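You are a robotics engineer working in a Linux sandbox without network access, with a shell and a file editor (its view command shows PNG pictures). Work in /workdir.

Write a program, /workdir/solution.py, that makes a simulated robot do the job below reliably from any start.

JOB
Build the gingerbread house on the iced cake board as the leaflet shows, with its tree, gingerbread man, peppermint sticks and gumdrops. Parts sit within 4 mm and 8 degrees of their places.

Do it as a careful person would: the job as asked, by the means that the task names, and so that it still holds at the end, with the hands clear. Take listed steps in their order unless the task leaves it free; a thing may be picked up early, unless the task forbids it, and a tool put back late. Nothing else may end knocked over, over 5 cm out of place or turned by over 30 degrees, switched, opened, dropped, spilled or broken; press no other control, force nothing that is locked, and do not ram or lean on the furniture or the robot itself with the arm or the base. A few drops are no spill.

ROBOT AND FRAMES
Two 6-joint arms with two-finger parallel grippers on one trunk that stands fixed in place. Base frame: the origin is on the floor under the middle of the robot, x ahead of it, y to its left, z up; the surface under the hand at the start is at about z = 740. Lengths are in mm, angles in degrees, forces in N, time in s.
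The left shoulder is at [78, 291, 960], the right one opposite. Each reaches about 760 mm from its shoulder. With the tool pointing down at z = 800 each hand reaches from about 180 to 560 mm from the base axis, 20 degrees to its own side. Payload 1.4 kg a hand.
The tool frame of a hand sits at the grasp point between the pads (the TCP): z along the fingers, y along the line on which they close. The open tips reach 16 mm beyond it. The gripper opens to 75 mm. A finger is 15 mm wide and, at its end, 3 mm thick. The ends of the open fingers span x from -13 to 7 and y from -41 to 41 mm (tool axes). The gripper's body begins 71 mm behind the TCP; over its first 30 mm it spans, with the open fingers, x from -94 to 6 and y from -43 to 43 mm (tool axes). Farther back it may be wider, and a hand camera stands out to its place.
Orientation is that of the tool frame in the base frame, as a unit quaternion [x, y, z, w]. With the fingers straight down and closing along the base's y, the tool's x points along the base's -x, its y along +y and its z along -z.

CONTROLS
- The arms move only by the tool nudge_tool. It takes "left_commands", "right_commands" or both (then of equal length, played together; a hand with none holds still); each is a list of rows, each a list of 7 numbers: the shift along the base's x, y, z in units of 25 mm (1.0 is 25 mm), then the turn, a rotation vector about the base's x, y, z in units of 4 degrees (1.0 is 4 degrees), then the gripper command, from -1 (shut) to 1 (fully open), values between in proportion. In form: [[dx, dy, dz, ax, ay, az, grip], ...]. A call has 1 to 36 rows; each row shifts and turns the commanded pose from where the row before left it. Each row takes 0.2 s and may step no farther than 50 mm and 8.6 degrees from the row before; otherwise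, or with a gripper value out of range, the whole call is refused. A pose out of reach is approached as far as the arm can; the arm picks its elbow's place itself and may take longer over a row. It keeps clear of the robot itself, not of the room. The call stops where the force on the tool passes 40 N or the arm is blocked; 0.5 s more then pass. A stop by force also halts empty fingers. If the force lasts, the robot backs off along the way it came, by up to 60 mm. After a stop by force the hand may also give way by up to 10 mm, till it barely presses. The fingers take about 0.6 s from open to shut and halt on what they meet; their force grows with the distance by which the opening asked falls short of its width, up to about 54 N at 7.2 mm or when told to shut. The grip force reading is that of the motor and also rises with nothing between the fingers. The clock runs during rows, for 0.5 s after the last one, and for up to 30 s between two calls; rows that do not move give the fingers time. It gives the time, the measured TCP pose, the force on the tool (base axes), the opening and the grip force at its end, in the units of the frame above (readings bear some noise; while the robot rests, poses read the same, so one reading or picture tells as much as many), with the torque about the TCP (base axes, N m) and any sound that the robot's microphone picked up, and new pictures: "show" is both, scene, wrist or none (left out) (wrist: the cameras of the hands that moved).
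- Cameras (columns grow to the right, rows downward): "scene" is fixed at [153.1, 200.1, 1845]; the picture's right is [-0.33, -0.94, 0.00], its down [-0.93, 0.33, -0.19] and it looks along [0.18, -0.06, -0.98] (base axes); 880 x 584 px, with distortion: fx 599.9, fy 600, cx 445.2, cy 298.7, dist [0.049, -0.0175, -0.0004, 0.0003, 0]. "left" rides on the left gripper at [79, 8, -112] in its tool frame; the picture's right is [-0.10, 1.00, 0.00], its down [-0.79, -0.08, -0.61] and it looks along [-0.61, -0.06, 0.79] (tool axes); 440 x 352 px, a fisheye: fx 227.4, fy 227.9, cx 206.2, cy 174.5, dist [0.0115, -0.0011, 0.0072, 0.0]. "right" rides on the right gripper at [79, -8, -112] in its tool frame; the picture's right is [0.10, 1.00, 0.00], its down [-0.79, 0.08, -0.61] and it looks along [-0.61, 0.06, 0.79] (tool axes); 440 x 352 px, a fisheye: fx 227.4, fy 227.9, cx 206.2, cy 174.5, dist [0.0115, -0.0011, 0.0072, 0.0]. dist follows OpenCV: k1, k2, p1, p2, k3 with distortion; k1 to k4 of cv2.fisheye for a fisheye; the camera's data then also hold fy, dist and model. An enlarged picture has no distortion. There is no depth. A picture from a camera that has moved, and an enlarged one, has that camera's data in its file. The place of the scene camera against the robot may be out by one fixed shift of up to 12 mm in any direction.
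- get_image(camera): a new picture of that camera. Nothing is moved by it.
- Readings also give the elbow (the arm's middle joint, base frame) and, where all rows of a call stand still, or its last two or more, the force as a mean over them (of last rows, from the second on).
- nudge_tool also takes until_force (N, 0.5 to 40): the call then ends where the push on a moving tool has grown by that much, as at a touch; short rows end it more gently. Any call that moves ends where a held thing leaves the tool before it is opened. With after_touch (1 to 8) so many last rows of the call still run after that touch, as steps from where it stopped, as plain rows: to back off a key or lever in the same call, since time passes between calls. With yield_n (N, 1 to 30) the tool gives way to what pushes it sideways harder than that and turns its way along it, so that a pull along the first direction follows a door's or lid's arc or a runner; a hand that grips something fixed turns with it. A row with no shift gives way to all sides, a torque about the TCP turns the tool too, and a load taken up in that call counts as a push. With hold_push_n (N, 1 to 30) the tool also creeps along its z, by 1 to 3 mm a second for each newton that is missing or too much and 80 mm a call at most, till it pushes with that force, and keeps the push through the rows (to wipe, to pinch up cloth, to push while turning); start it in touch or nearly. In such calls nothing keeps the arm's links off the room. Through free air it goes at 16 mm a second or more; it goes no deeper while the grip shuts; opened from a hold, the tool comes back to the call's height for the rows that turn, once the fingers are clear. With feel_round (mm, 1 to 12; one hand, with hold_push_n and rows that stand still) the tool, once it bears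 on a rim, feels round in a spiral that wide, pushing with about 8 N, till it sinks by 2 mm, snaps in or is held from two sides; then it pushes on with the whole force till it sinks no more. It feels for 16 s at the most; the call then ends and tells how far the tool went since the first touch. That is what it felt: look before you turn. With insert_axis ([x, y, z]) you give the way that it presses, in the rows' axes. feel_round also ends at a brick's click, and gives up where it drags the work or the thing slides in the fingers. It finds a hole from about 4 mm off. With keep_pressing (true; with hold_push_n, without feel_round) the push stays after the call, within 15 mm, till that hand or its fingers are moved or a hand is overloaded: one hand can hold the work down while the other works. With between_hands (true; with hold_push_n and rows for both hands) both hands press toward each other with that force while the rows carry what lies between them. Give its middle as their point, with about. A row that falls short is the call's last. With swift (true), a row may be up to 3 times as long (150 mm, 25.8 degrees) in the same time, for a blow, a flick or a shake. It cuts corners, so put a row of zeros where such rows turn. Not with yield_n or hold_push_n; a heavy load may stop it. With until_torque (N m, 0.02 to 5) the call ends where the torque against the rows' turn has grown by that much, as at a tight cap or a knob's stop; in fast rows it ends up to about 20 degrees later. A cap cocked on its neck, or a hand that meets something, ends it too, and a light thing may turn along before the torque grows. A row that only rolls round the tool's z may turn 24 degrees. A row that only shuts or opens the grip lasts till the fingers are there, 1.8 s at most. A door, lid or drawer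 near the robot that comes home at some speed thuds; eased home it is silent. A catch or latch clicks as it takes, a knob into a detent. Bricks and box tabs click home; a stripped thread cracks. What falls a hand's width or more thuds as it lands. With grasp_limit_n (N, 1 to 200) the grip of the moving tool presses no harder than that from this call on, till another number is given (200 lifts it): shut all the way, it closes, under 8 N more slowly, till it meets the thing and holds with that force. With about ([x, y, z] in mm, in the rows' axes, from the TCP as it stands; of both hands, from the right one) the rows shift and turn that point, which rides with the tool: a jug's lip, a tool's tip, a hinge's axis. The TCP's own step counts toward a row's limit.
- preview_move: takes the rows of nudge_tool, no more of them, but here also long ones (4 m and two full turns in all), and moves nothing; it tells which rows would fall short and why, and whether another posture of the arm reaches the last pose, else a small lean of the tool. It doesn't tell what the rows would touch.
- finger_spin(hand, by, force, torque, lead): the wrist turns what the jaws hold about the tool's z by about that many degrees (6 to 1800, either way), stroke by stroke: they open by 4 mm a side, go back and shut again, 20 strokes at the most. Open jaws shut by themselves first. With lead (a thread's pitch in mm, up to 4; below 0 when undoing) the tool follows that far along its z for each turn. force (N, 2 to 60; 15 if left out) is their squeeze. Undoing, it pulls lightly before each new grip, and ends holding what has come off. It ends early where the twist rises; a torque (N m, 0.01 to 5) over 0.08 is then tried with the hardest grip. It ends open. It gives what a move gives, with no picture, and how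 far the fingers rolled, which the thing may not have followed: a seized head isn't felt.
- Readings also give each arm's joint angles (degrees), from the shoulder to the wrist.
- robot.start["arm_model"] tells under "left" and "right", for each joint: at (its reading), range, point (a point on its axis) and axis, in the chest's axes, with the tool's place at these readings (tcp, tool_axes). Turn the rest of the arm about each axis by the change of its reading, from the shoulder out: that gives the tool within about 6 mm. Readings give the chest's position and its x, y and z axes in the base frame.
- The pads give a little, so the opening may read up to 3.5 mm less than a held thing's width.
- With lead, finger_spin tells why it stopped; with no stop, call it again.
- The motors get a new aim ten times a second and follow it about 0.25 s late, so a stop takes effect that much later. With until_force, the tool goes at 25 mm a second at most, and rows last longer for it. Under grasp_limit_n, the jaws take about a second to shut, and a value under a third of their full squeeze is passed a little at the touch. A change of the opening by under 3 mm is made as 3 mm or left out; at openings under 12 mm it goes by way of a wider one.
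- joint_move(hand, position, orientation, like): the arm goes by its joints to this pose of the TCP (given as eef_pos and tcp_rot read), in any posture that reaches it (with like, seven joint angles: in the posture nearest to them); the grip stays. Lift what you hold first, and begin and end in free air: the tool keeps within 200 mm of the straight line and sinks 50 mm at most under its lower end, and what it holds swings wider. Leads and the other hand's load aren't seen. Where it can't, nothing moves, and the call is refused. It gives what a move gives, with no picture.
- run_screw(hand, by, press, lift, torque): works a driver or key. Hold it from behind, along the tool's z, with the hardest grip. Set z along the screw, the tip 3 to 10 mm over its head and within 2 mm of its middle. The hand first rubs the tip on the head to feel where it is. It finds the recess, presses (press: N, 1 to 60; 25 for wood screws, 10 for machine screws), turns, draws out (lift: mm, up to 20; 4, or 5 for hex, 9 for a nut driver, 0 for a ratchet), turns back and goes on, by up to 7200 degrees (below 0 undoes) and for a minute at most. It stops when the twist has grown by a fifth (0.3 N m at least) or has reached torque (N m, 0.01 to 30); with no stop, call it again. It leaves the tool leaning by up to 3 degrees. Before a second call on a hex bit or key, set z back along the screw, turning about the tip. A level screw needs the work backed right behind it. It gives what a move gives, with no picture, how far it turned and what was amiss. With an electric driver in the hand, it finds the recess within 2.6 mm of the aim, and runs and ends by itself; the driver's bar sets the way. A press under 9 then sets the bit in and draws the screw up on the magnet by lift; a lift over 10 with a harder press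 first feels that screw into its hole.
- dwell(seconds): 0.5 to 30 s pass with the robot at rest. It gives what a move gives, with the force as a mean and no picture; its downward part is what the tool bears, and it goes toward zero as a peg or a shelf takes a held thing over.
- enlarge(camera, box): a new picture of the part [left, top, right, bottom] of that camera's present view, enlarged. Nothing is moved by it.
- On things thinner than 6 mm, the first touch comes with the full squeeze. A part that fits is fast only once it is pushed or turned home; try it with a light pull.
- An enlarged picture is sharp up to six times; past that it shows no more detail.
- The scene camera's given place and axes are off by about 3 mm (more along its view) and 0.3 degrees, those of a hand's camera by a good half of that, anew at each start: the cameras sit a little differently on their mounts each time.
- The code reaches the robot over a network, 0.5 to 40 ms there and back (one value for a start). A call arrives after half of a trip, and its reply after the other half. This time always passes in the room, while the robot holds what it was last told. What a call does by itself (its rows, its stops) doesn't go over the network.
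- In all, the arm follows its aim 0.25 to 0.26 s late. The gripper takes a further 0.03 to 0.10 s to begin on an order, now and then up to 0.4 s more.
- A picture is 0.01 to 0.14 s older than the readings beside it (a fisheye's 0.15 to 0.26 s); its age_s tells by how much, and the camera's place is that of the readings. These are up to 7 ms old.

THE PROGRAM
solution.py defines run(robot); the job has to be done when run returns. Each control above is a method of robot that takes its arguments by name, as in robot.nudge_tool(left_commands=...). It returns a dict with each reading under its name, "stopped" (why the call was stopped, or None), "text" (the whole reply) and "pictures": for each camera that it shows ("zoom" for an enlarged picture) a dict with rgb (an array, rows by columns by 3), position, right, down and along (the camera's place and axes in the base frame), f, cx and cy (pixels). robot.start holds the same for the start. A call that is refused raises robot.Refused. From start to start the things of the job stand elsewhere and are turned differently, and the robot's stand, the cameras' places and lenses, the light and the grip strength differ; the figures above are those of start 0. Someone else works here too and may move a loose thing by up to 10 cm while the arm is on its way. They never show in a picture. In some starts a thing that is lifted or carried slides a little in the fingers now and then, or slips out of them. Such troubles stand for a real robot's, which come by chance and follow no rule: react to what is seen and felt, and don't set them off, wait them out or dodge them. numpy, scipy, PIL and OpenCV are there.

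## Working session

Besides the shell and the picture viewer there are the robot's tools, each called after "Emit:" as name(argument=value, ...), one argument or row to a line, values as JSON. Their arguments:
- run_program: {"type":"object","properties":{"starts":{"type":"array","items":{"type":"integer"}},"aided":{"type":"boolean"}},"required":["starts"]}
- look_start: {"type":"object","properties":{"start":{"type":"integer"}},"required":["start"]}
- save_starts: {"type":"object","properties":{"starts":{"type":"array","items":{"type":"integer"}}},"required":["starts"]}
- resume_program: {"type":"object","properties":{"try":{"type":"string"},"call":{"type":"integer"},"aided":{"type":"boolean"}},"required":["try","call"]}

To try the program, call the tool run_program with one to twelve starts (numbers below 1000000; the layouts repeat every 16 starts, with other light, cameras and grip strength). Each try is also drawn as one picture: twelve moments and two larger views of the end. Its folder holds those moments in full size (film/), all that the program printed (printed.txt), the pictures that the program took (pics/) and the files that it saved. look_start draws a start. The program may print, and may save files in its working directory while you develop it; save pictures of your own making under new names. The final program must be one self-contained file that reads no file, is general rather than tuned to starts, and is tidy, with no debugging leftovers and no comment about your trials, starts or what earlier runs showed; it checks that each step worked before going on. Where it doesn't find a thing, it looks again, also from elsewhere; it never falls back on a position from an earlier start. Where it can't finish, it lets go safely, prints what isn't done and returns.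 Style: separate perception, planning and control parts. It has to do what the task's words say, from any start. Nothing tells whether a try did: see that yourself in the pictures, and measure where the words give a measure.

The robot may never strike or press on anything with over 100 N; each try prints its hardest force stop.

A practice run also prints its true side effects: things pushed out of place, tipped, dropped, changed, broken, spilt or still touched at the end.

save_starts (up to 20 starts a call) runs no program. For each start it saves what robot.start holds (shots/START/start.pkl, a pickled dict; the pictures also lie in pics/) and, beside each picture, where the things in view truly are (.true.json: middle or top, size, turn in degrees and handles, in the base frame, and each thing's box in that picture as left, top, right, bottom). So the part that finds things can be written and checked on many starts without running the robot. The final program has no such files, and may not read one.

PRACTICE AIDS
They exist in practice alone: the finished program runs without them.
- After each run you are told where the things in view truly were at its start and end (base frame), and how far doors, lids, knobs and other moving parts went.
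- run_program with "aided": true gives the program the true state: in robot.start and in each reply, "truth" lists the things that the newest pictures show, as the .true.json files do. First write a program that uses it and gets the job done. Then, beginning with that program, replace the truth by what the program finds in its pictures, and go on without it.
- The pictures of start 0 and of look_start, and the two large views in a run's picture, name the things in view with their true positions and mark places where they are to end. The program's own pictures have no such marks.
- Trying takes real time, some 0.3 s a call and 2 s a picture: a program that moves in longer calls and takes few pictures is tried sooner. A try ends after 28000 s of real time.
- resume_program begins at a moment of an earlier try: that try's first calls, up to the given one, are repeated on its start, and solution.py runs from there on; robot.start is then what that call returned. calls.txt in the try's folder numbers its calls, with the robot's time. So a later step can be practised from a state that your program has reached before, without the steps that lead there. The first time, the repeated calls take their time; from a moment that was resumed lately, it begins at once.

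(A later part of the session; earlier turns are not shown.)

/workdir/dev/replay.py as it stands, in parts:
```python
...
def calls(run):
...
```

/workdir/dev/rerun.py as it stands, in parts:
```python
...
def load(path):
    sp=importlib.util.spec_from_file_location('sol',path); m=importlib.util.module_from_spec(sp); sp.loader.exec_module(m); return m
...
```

```bash
cd /workdir/dev; awk '/^\[(699|70[0-9]|71[0-9]|72[0-9]|73[0-9]|74[0-9]) /{print}' ../runs/050_start94/log.txt | cut -c1-210 | head -50; ./py - <<'E'
from replay import *
d,C=calls('050_start94')
for n,name,a,r in C:
    if 625<n<726 and name=='nudge_tool' and 'left_commands' in a and (n<660 or n>704):
        R=np.array(a['left_commands']); print(n,len(R),np.round(R[:,:3].sum(0)*25,1),r['left_eef_pos'],r['left_joint angles'],r['left_wrist_force'])
E
```

```text
[699 886s]   board (((77,0.71),(38,0.90)),((91,0.64),(97,0.92))) part [-0.4 -0.0 0.3 -0.1 0.3 0.1] hands ((1.56,0.19),(0.43,0.10))
[699 886s]   risen [13.9 13.9 13.6 13.6] off [0.5 0.5] place [-0.5 1.6 13.7 0.3 0.3 0.3] TRUE ([0.8 2.7 12.0],2,1) astray ()
[699 886s]   room 20.71
[702 890s]   board (((87,0.73),(41,0.91)),((97,0.65),(96,0.94))) part [0.2 0.0 -0.1 0.1 -0.1 0.0] hands ((1.65,0.51),(0.33,0.07))
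[702 890s]   hover 19.50 [17.6 17.6 17.5 17.5] off [1.2 1.9] place [1.2 3.0 17.5 0.3 0.1 -0.0] TRUE ([0.1 0.6 18.0],1,1) astray ()
[705 894s]   board (((109,0.83),(44,0.98)),((101,0.66),(100,0.94))) part [-0.0 0.0 0.1 0.1 0.1 0.0] hands ((2.12,0.11),(0.33,0.12))
[705 894s]   hover 19.50 [19.7 19.7 19.8 19.8] off [1.0 1.5] place [1.0 2.7 19.7 0.2 -0.1 0.0] TRUE ([-0.0 1.6 19.0],1,1) astray ()
[706 896s]       creep 0.31 2.69 [-0.0 -0.2 -0.0] [0.0 0.1 0.5 -0.7 0.0 0.0]
[707 896s]       creep 7.22 -1.22 [-2.0 1.2 0.0] [0.0 0.0 0.7 -0.7 0.0 0.0]
[709 896s]   board (((84,0.73),(38,0.95)),((99,0.68),(96,0.94))) part [0.0 0.0 -0.1 0.0 -0.0 0.0] hands ((0.81,0.19),(0.17,0.04))
[709 896s]   moved 13.00 True [12.0 12.1 12.4 12.4] off [0.6 1.7] place [0.6 2.8 12.2 0.5 -0.4 0.2] TRUE ([-0.9 0.5 13.0],1,1) astray ()
[710 898s]       creep -2.26 5.26 [2.3 -1.8 -0.0] [0.0 0.0 0.6 -0.8 0.0 0.0]
[712 898s]   board (((93,0.67),(44,0.94)),((93,0.65),(101,0.95))) part [-0.1 -0.1 0.2 -0.1 0.1 -0.0] hands ((2.26,0.27),(0.34,0.05))
[712 898s]   moved 3.50 False [17.0 16.9 16.9 16.9] off [1.6 3.2] place [-1.6 -1.8 16.9 -0.6 0.1 0.3] TRUE ([-2.4 -2.8 16.0],2,1) astray ()
[714 898s]   board (((98,0.68),(45,0.98)),((98,0.67),(97,0.92))) part [-0.2 -0.0 0.0 -0.0 -0.1 0.1] hands ((0.43,0.08),(0.17,0.02))
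[714 898s]   moved 1.50 False [16.7 16.6 16.6 16.6] off [1.9 3.5] place [-1.9 -2.2 16.6 -0.7 0.0 0.3] TRUE ([-2.4 -2.8 16.0],1,1) astray ()
[714 898s]   JAM [0.0 1.2] [16.7 16.6 16.6 16.6]
[715 900s]       creep 9.34 -6.34 [3.4 -1.4 -0.0] [0.0 0.0 -0.7 0.7 0.0 0.0]
[717 900s]   board (((134,0.84),(51,0.94)),((94,0.66),(97,0.93))) part [-0.3 0.1 -0.4 0.2 0.2 -0.0] hands ((0.79,0.44),(0.35,0.09))
[717 900s]   risen [25.6 25.5 24.9 24.7] off [3.5 6.6] place [-3.5 -5.3 25.2 -1.4 0.7 0.3] TRUE ([-2.4 -2.8 24.0],2,1) astray ()
[717 900s]   room 19.30
[720 903s]   board (((91,0.76),(43,0.98)),((97,0.66),(97,0.93))) part [0.4 0.0 0.0 0.0 -0.0 -0.0] hands ((3.52,0.26),(0.43,0.05))
[720 903s]   hover 19.50 [18.1 18.1 17.9 17.9] off [1.2 3.8] place [1.2 2.4 18.0 -0.1 0.2 -0.4] TRUE ([1.0 1.7 18.0],1,1) astray ()
[721 906s] INTERRUPTED left stopped in row 5 (left hand): the force on the tool passed its limit at 40 N (the readings are from after the stop); the commanded pose is now the measured one ()
[722 907s]       creep 10.14 -7.14 [-1.8 2.7 0.0] [0.0 0.0 -0.7 0.7 0.0 0.0]
[723 907s]       creep 14.33 -1.76 [0.3 0.6 -0.0] [0.1 0.3 -1.2 0.7 0.0 0.1]
[724 910s] TROUBLE Stopped stopped in row 5 (left hand): the force on the tool passed its limit at 40 N (the readings are from after the stop); the commanded pose is now the measured one
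[724 910s]   no route left (26,0.60)
[724 910s]   no route left (22,0.25)
[725 919s]   no route left (26,0.60)
[725 919s]   no route left (22,0.25)
[725 919s]   no route left (12,0.25)
[725 919s]   no route left (6,0.25)
[728 934s]     scattered 12 0.23 0.23
[728 934s]   board (((237,0.92),(17,0.23))) part [1.6 0.2 -3.5 -0.5 1.7 -0.1] hands ((0.63,0.71))
[728 934s]   room 46.01
[730 938s]     scattered 12 0.22 0.24
[730 938s]   board (((259,0.88),(18,0.24))) part [0.1 0.0 -0.1 0.1 0.1 -0.1] hands ((0.42,0.19))
[730 938s]   hover 20.00 [20.9 20.9 20.7 20.8] off [0.6 0.1] place [0.6 -0.0 20.8 0.1 0.1 -0.3] TRUE None astray ()
[731 940s]       creep 2.77 0.23 [-0.5 -1.0 0.0] [0.0 0.3 0.3 -0.5 0.0 0.1]
[732 941s]       creep 5.95 -0.18 [0.0 -0.5 -0.0] [0.0 0.4 0.2 -0.5 0.1 0.0]
[733 942s]       creep 7.73 -0.28 [0.2 -0.6 -0.0] [0.0 0.2 0.1 -0.2 0.0 0.0]
[734 942s]     scattered 12 0.20 0.26
[734 942s]   board (((261,0.87),(20,0.26))) part [0.0 0.0 -0.0 0.1 0.1 0.0] hands ((0.39,0.04))
[734 942s]   moved 13.50 True [13.6 13.6 13.2 13.3] off [0.4 0.2] place [0.4 0.1 13.4 0.2 0.4 -0.2] TRUE None astray ()
[735 944s]       creep 2.56 0.44 [-0.5 0.3 0.0] [0.0 0.4 0.2 -0.5 0.0 0.0]
[736 944s]       creep 5.37 0.19 [-0.6 -0.4 0.0] [0.0 0.4 0.2 -0.5 0.0 0.0]
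[737 945s]       creep 9.06 -0.69 [-0.5 0.1 0.0] [0.0 0.4 0.2 -0.5 0.0 0.0]
[738 945s]     scattered 12 0.23 0.30
[738 945s]   board (((263,0.85),(24,0.30))) part [0.1 0.0 -0.2 0.0 0.2 0.0] hands ((0.79,0.11))
626 10 [ -0.2   1.6 -32.6] [508.7, -38.4, 835.9] [32.6, 67.4, 0.0, 34.0, 63.1, 61.9, -63.1] [3.4, -1.2, 2.5]
629 12 [ 2.9 -2.1 10.7] [513.7, -41.2, 848.3] [32.6, 67.0, 0.0, 32.3, 63.5, 62.1, -62.7] [0.8, -0.6, -0.5]
632 1 [-0.4  0.1 -3. ] [510.3, -39.3, 840.0] [32.6, 66.7, 0.0, 34.6, 62.4, 62.1, -62.7] [3.6, -2.4, -0.2]
635 1 [-2.8  1.8  4.1] [513.2, -40.9, 848.6] [32.6, 66.2, 0.0, 33.9, 62.6, 62.2, -62.7] [-3.6, 0.4, 0.4]
638 10 [ 0.5 -0.3 -0.8] [510.5, -40.1, 849.7] [32.7, 67.0, 0.0, 31.7, 64.7, 62.5, -62.1] [-3.1, 2.7, -0.5]
641 10 [ 1.8 -1.4 -4.1] [511.5, -40.1, 840.0] [32.8, 67.9, 0.0, 32.1, 63.8, 62.7, -62.4] [1.1, -1.3, -0.5]
644 12 [ 1.3 -0.9  7.1] [512.6, -40.9, 847.1] [32.8, 67.0, 0.0, 32.5, 63.5, 62.7, -62.2] [2.6, -0.9, -0.7]
647 1 [ 0.4 -0.4 -3. ] [513.5, -42.3, 847.8] [32.8, 67.0, 0.0, 32.3, 63.3, 62.7, -62.1] [2.0, -0.7, 1.3]
648 1 [ 0.2 -0.1 -3. ] [512.6, -41.9, 842.5] [32.8, 67.1, 0.0, 33.3, 62.5, 62.7, -62.1] [-0.6, 1.2, -1.6]
649 1 [ 0.4 -0.1 -1.5] [515.0, -43.0, 845.3] [32.8, 67.1, 0.0, 32.9, 62.3, 62.7, -62.1] [-3.6, 2.7, -0.3]
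650 1 [ 0.2 -0.1 -3. ] [514.7, -42.6, 842.2] [32.8, 67.2, 0.0, 33.2, 62.0, 62.7, -62.1] [0.2, -0.6, 0.6]
651 1 [-0.5  0.3 -1.5] [512.8, -41.9, 835.9] [32.8, 67.3, 0.0, 34.5, 61.2, 62.7, -62.0] [-0.5, 0.4, -0.8]
654 1 [ 0.2 -0.2 -3. ] [512.2, -41.6, 833.3] [32.9, 67.4, 0.0, 34.7, 61.2, 62.7, -62.0] [3.5, -2.5, 0.6]
655 1 [ 0.4 -0.2 -1.5] [512.5, -41.8, 833.1] [32.9, 67.4, 0.0, 34.7, 61.0, 62.7, -61.9] [-2.2, 0.7, 0.3]
656 1 [ 0.2 -0.1 -1.5] [512.7, -42.1, 833.6] [32.9, 67.4, 0.0, 34.7, 61.0, 62.7, -61.8] [-4.0, 2.8, -0.4]
659 1 [-2.8  1.6  7.4] [514.4, -42.9, 838.1] [32.9, 67.3, 0.0, 34.0, 61.3, 62.9, -61.8] [2.5, -1.3, -1.0]
706 1 [ 0.7 -0.6 -3. ] [512.9, -43.5, 847.7] [33.2, 68.7, 0.0, 28.8, 65.5, 63.6, -61.7] [0.9, -1.0, 0.5]
707 1 [ 0.3 -0.2 -3. ] [512.0, -42.6, 840.7] [33.2, 68.8, 0.0, 30.1, 64.5, 63.6, -61.7] [0.0, 0.8, -1.3]
710 1 [ 0.7 -0.4 -3. ] [514.6, -44.7, 843.0] [33.2, 68.9, 0.0, 29.5, 64.3, 63.6, -61.7] [-3.0, 1.7, 0.3]
715 2 [-1.1  0.3  9.4] [516.4, -45.3, 852.3] [33.2, 68.9, 0.0, 27.5, 65.6, 63.6, -61.7] [-1.6, 0.8, -0.2]
718 10 [-0.2  2.  -7.2] [513.8, -43.0, 845.4] [33.1, 70.4, 0.0, 25.8, 67.2, 63.4, -62.5] [-3.0, 2.5, -0.9]
721 9 [ 1.2 -0.5  1. ] [501.6, -26.6, 826.6] [32.1, 73.3, 0.0, 23.7, 73.0, 62.0, -66.4] [-3.2, 2.1, -3.2]
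722 1 [-2.1  3.6  3.8] [501.2, -24.5, 837.6] [31.9, 69.6, 0.0, 28.5, 71.1, 62.1, -66.4] [2.1, -1.3, -0.2]
723 1 [-0.2 -0.7  2.3] [502.4, -26.1, 841.9] [32.0, 69.7, 0.0, 27.4, 71.5, 62.1, -66.3] [-4.4, 2.2, 0.0]
724 10 [-32.9  19.7 -26.7] [482.2, -13.2, 821.3] [31.9, 72.4, 0.0, 26.4, 76.7, 62.1, -66.2] [-2.8, 2.3, 7.7]
```

View /workdir/runs/050_start94/film.png

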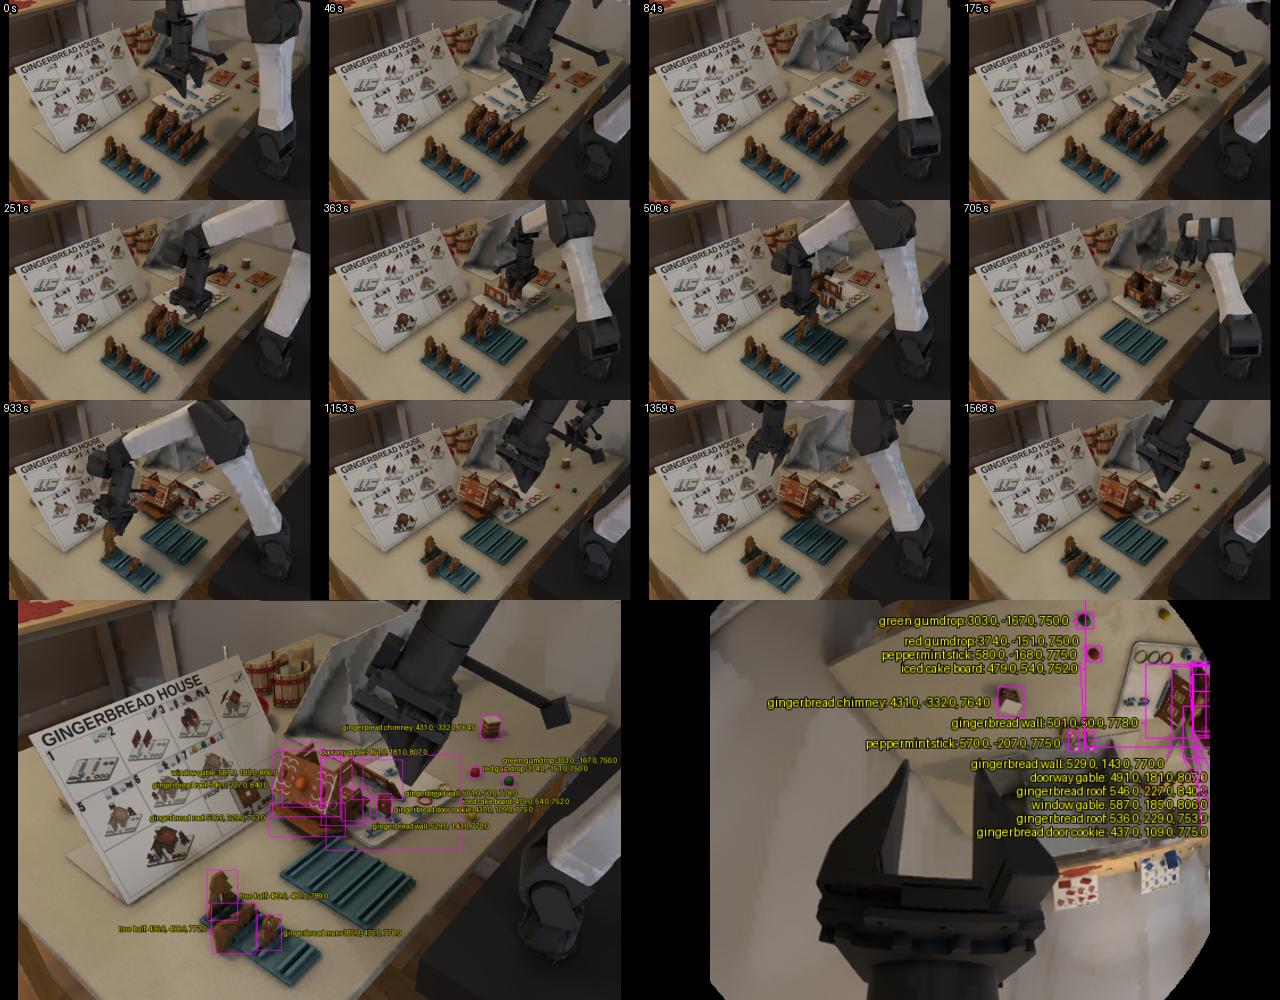

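```bash
cd /workdir/dev; cat src/f_kinematics.py; cat > /tmp/o.py <<'E'
from replay import *
import re
bins=[0,30,35,40,45,50,60,75,200]
print('bins',bins)
for d in sorted(glob.glob('/workdir/runs/048_*')+glob.glob('/workdir/runs/050_*')):
    out=[]
    with open(d+'/calls.pkl','rb') as f:
        while True:
            try: out.append(pickle.load(f))
            except Exception: break
    last={}; rows=[]
    for n,name,a,r in out:
        if name!='nudge_tool': continue
        k=[k for k in a if 'commands' in k][0]; h=k.split('_')[0]; R=np.array(a[k]); p=np.array(r[h+'_eef_pos'])
        if h in last and len(R)==1 and 'yield_n' in a and last[h][1]:
            rows.append((r[h+'_joint angles'][3],np.linalg.norm(p-last[h][0]-R[0,:3]*25),h=='left'))
        last[h]=(p,len(R)==1 and 'yield_n' in a)
    rows=np.array(rows); s=''
    for lo,hi in zip(bins,bins[1:]):
        m=(rows[:,0]>=lo)&(rows[:,0]<hi); s+=f'{m.sum():4d}:{np.sqrt(np.mean(rows[m,1]**2)):.1f}' if m.any() else '       -'
    print(d[-11:],s)
E
./py /tmp/o.py
```

```text
from e_search import *

# ======================================================================================
# Kinematics
# ======================================================================================


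def rotations(axis, angles):
    c, s = np.cos(angles), np.sin(angles)
    i, j = (axis + 1) % 3, (axis + 2) % 3
    R = np.zeros(np.shape(angles) + (3, 3))
    R[..., axis, axis], R[..., i, i], R[..., j, j], R[..., j, i], R[..., i, j] = 1, c, c, s, -s
    return R


class Linkage:
    """One arm: a turning base, three pitch joints, a side joint and a roll. Angles in radians."""

    JOINTS = [0, 1, 3, 4, 5, 6]

    def __init__(self, start, hand):
        model = start["arm_model"][hand]
        self.side = 1.0 if hand == "left" else -1.0
        self.limits = np.radians(np.array(model["range"])[self.JOINTS])
        at = np.radians(np.array(model["at"])[self.JOINTS])
        points, axes = (np.array(model[k])[self.JOINTS] for k in ("point", "axis"))
        wrist = points[4] + axes[4] * ((points[5] - points[4]) @ axes[4])
        self.base = np.r_[points[0, :2], points[1, 2]] + np.round(start["chest position"])
        self.neck = np.linalg.norm((points[1] - points[0])[:2])
        self.lengths = np.linalg.norm(np.diff([*points[1:4], wrist], axis=0), axis=1)
        self.crook = at[1] + at[2] - np.arccos((points[3, 2] - points[2, 2]) / self.lengths[1])
        self.wrist_to_tcp = np.array(model["tool_axes"]) @ (np.array(model["tcp"]) - wrist)

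    def frames(self, q):
        """The shoulder, elbow, pitch and wrist points, and the pose of the tool, for one or many postures."""
        q = np.asarray(q, float)
        swing = rotations(2, -self.side * q[..., 0])
        pitches = q[..., 1], q[..., 1] + q[..., 2] - self.crook, q[..., 1:4].sum(axis=-1)
        points = [self.base + swing[..., 0] * self.neck]
        for length, pitch in zip(self.lengths, pitches):
            points.append(points[-1] + length * (swing @ rotations(1, pitch))[..., 2])
        R = swing @ rotations(1, pitches[2]) @ rotations(0, self.side * (np.pi / 2 - q[..., 4])) \
            @ rotations(2, -self.side * q[..., 5])
        T = np.zeros(q.shape[:-1] + (4, 4))
        T[..., :3, :3], T[..., :3, 3], T[..., 3, 3] = R, points[-1] + R @ self.wrist_to_tcp, 1
        return np.stack(points, axis=-2), T

    def tool(self, q):
        return self.frames(q)[1]

    def posture(self, T):
        """Joint angles for one or many tool poses, elbow up; nan where out of reach."""
        R = T[..., :3, :3]
        wrist = T[..., :3, 3] - R @ self.wrist_to_tcp - self.base
        heading = np.arctan2(wrist[..., 1], wrist[..., 0])
        local = rotations(2, -heading) @ R
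        pitch = np.arctan2(local[..., 0, 2], local[..., 2, 2]) % (2 * np.pi)
        lean = -np.arcsin(np.clip(local[..., 1, 2], -1, 1))
        roll = np.arctan2(local[..., 1, 0], local[..., 1, 1])
        upper, fore, last = self.lengths
        out = np.hypot(wrist[..., 0], wrist[..., 1]) - self.neck - last * np.sin(pitch)
        up = wrist[..., 2] - last * np.cos(pitch)
        cosine = (out ** 2 + up ** 2 - upper ** 2 - fore ** 2) / (2 * upper * fore)
        bend = np.arccos(np.where(np.abs(cosine) <= 1, cosine, np.nan))
        shoulder = np.arctan2(out, up) - np.arctan2(fore * np.sin(bend), upper + fore * np.cos(bend))
        elbow = bend + self.crook
        return np.stack([-self.side * heading, shoulder, elbow, pitch - shoulder - elbow,
                         np.pi / 2 - self.side * lean, -self.side * roll], axis=-1)

    def slopes(self, q):
        """The tool's pose, and its motion (in its own axes) with each joint."""
        T = self.tool(q + np.vstack([np.zeros(6), 1e-5 * np.eye(6)]))
        D = inverse(T[0]) @ T[1:]
        return T[0], np.c_[D[:, :3, 3], D[:, 2, 1], D[:, 0, 2], D[:, 1, 0]].T / 1e-5

    def nearest(self, T, q):
        """The posture near q that brings the tool to T, or as close to it as the arm reaches."""
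        exact = self.posture(T)
        if np.all(np.isfinite(exact)) and exact[2] - self.crook > 0.15:
            return exact
        scale = np.array([1, 1, 1, 200, 200, 200])
        for _ in range(6):
            now, J = self.slopes(q)
            J, miss = J * scale[:, None], pose_twist(inverse(now) @ T) * scale
            q = q + np.linalg.solve(J.T @ J + 400 * np.eye(6), J.T @ miss)
        return q
bins [0, 30, 35, 40, 45, 50, 60, 75, 200]
048_start64        -       -   1:0.6   4:1.3   6:2.6  25:1.3  84:1.2 133:1.3
048_start65        -       -       -       -       -  16:1.0 123:1.4 314:1.0
048_start68        -       -       -       -       -       -  60:1.4 398:1.0
048_start69        -       -       -       -       -   8:1.4  86:1.1 335:1.0
048_start70   27:3.4  15:2.1   9:2.0   3:4.4  32:1.8  79:1.3 176:1.5 271:1.1
048_start72    1:1.1  10:1.8   5:1.0       -  10:1.2  64:1.4 191:1.3 192:1.2
048_start75        -       -   2:3.9   6:1.7  44:1.1  45:1.0 101:1.1 217:1.3
048_start76        -       -       -   5:1.4  12:1.7  87:1.7 216:1.2 556:1.2
048_start78        -   5:1.9  32:3.0  15:2.3  40:1.7  32:1.8 119:1.5 225:1.0
048_start79        -       -   5:3.4  26:3.4  47:1.5 113:1.6  95:1.5 193:1.1
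050_start80        -       -       -   4:1.5  28:1.5  36:1.4 153:1.1 233:1.2
050_start82        -       -       -       -  32:1.5  81:1.4 115:1.3 216:1.1
050_start83        -       -       -  10:1.1  11:1.4 106:1.4 103:1.1 208:1.0
050_start84        -       -       -       -       -  13:1.9  66:0.9 357:1.1
050_start86        -       -   1:0.5  51:2.5  30:1.8 111:1.4 165:1.2 187:1.2
050_start87        -       -       -  11:2.4  17:2.4 154:1.8 101:1.3 170:1.4
050_start89        -       -       -   1:0.4  36:1.5 108:1.5 158:1.2 163:1.0
050_start90        -       -       -       -       -  18:1.0  89:0.9 322:1.0
050_start91        -       -       -   2:1.6  20:2.2  36:1.4 221:1.3 216:1.2
050_start92        -       -       -   8:1.8  30:1.6  93:1.5 108:1.4 197:1.1
050_start93        -       -       -       -  17:1.3  55:1.3 120:1.2 275:1.0
050_start94    2:4.5  22:4.8   8:1.6   7:1.7  14:1.7  28:2.0  53:1.5 158:1.1
```

```bash
cd /workdir/dev; wc -l src/*
```

```text
   197 src/a_geometry.py
   172 src/b_kit.py
    32 src/c_hand.py
   279 src/d_vision.py
   141 src/e_search.py
    86 src/f_kinematics.py
   250 src/g_arm.py
   211 src/h_scene.py
   191 src/i_space.py
   268 src/j_plan.py
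   190 src/k_moves.py
   577 src/l_handle.py
   129 src/m_job.py
  2723 total
```

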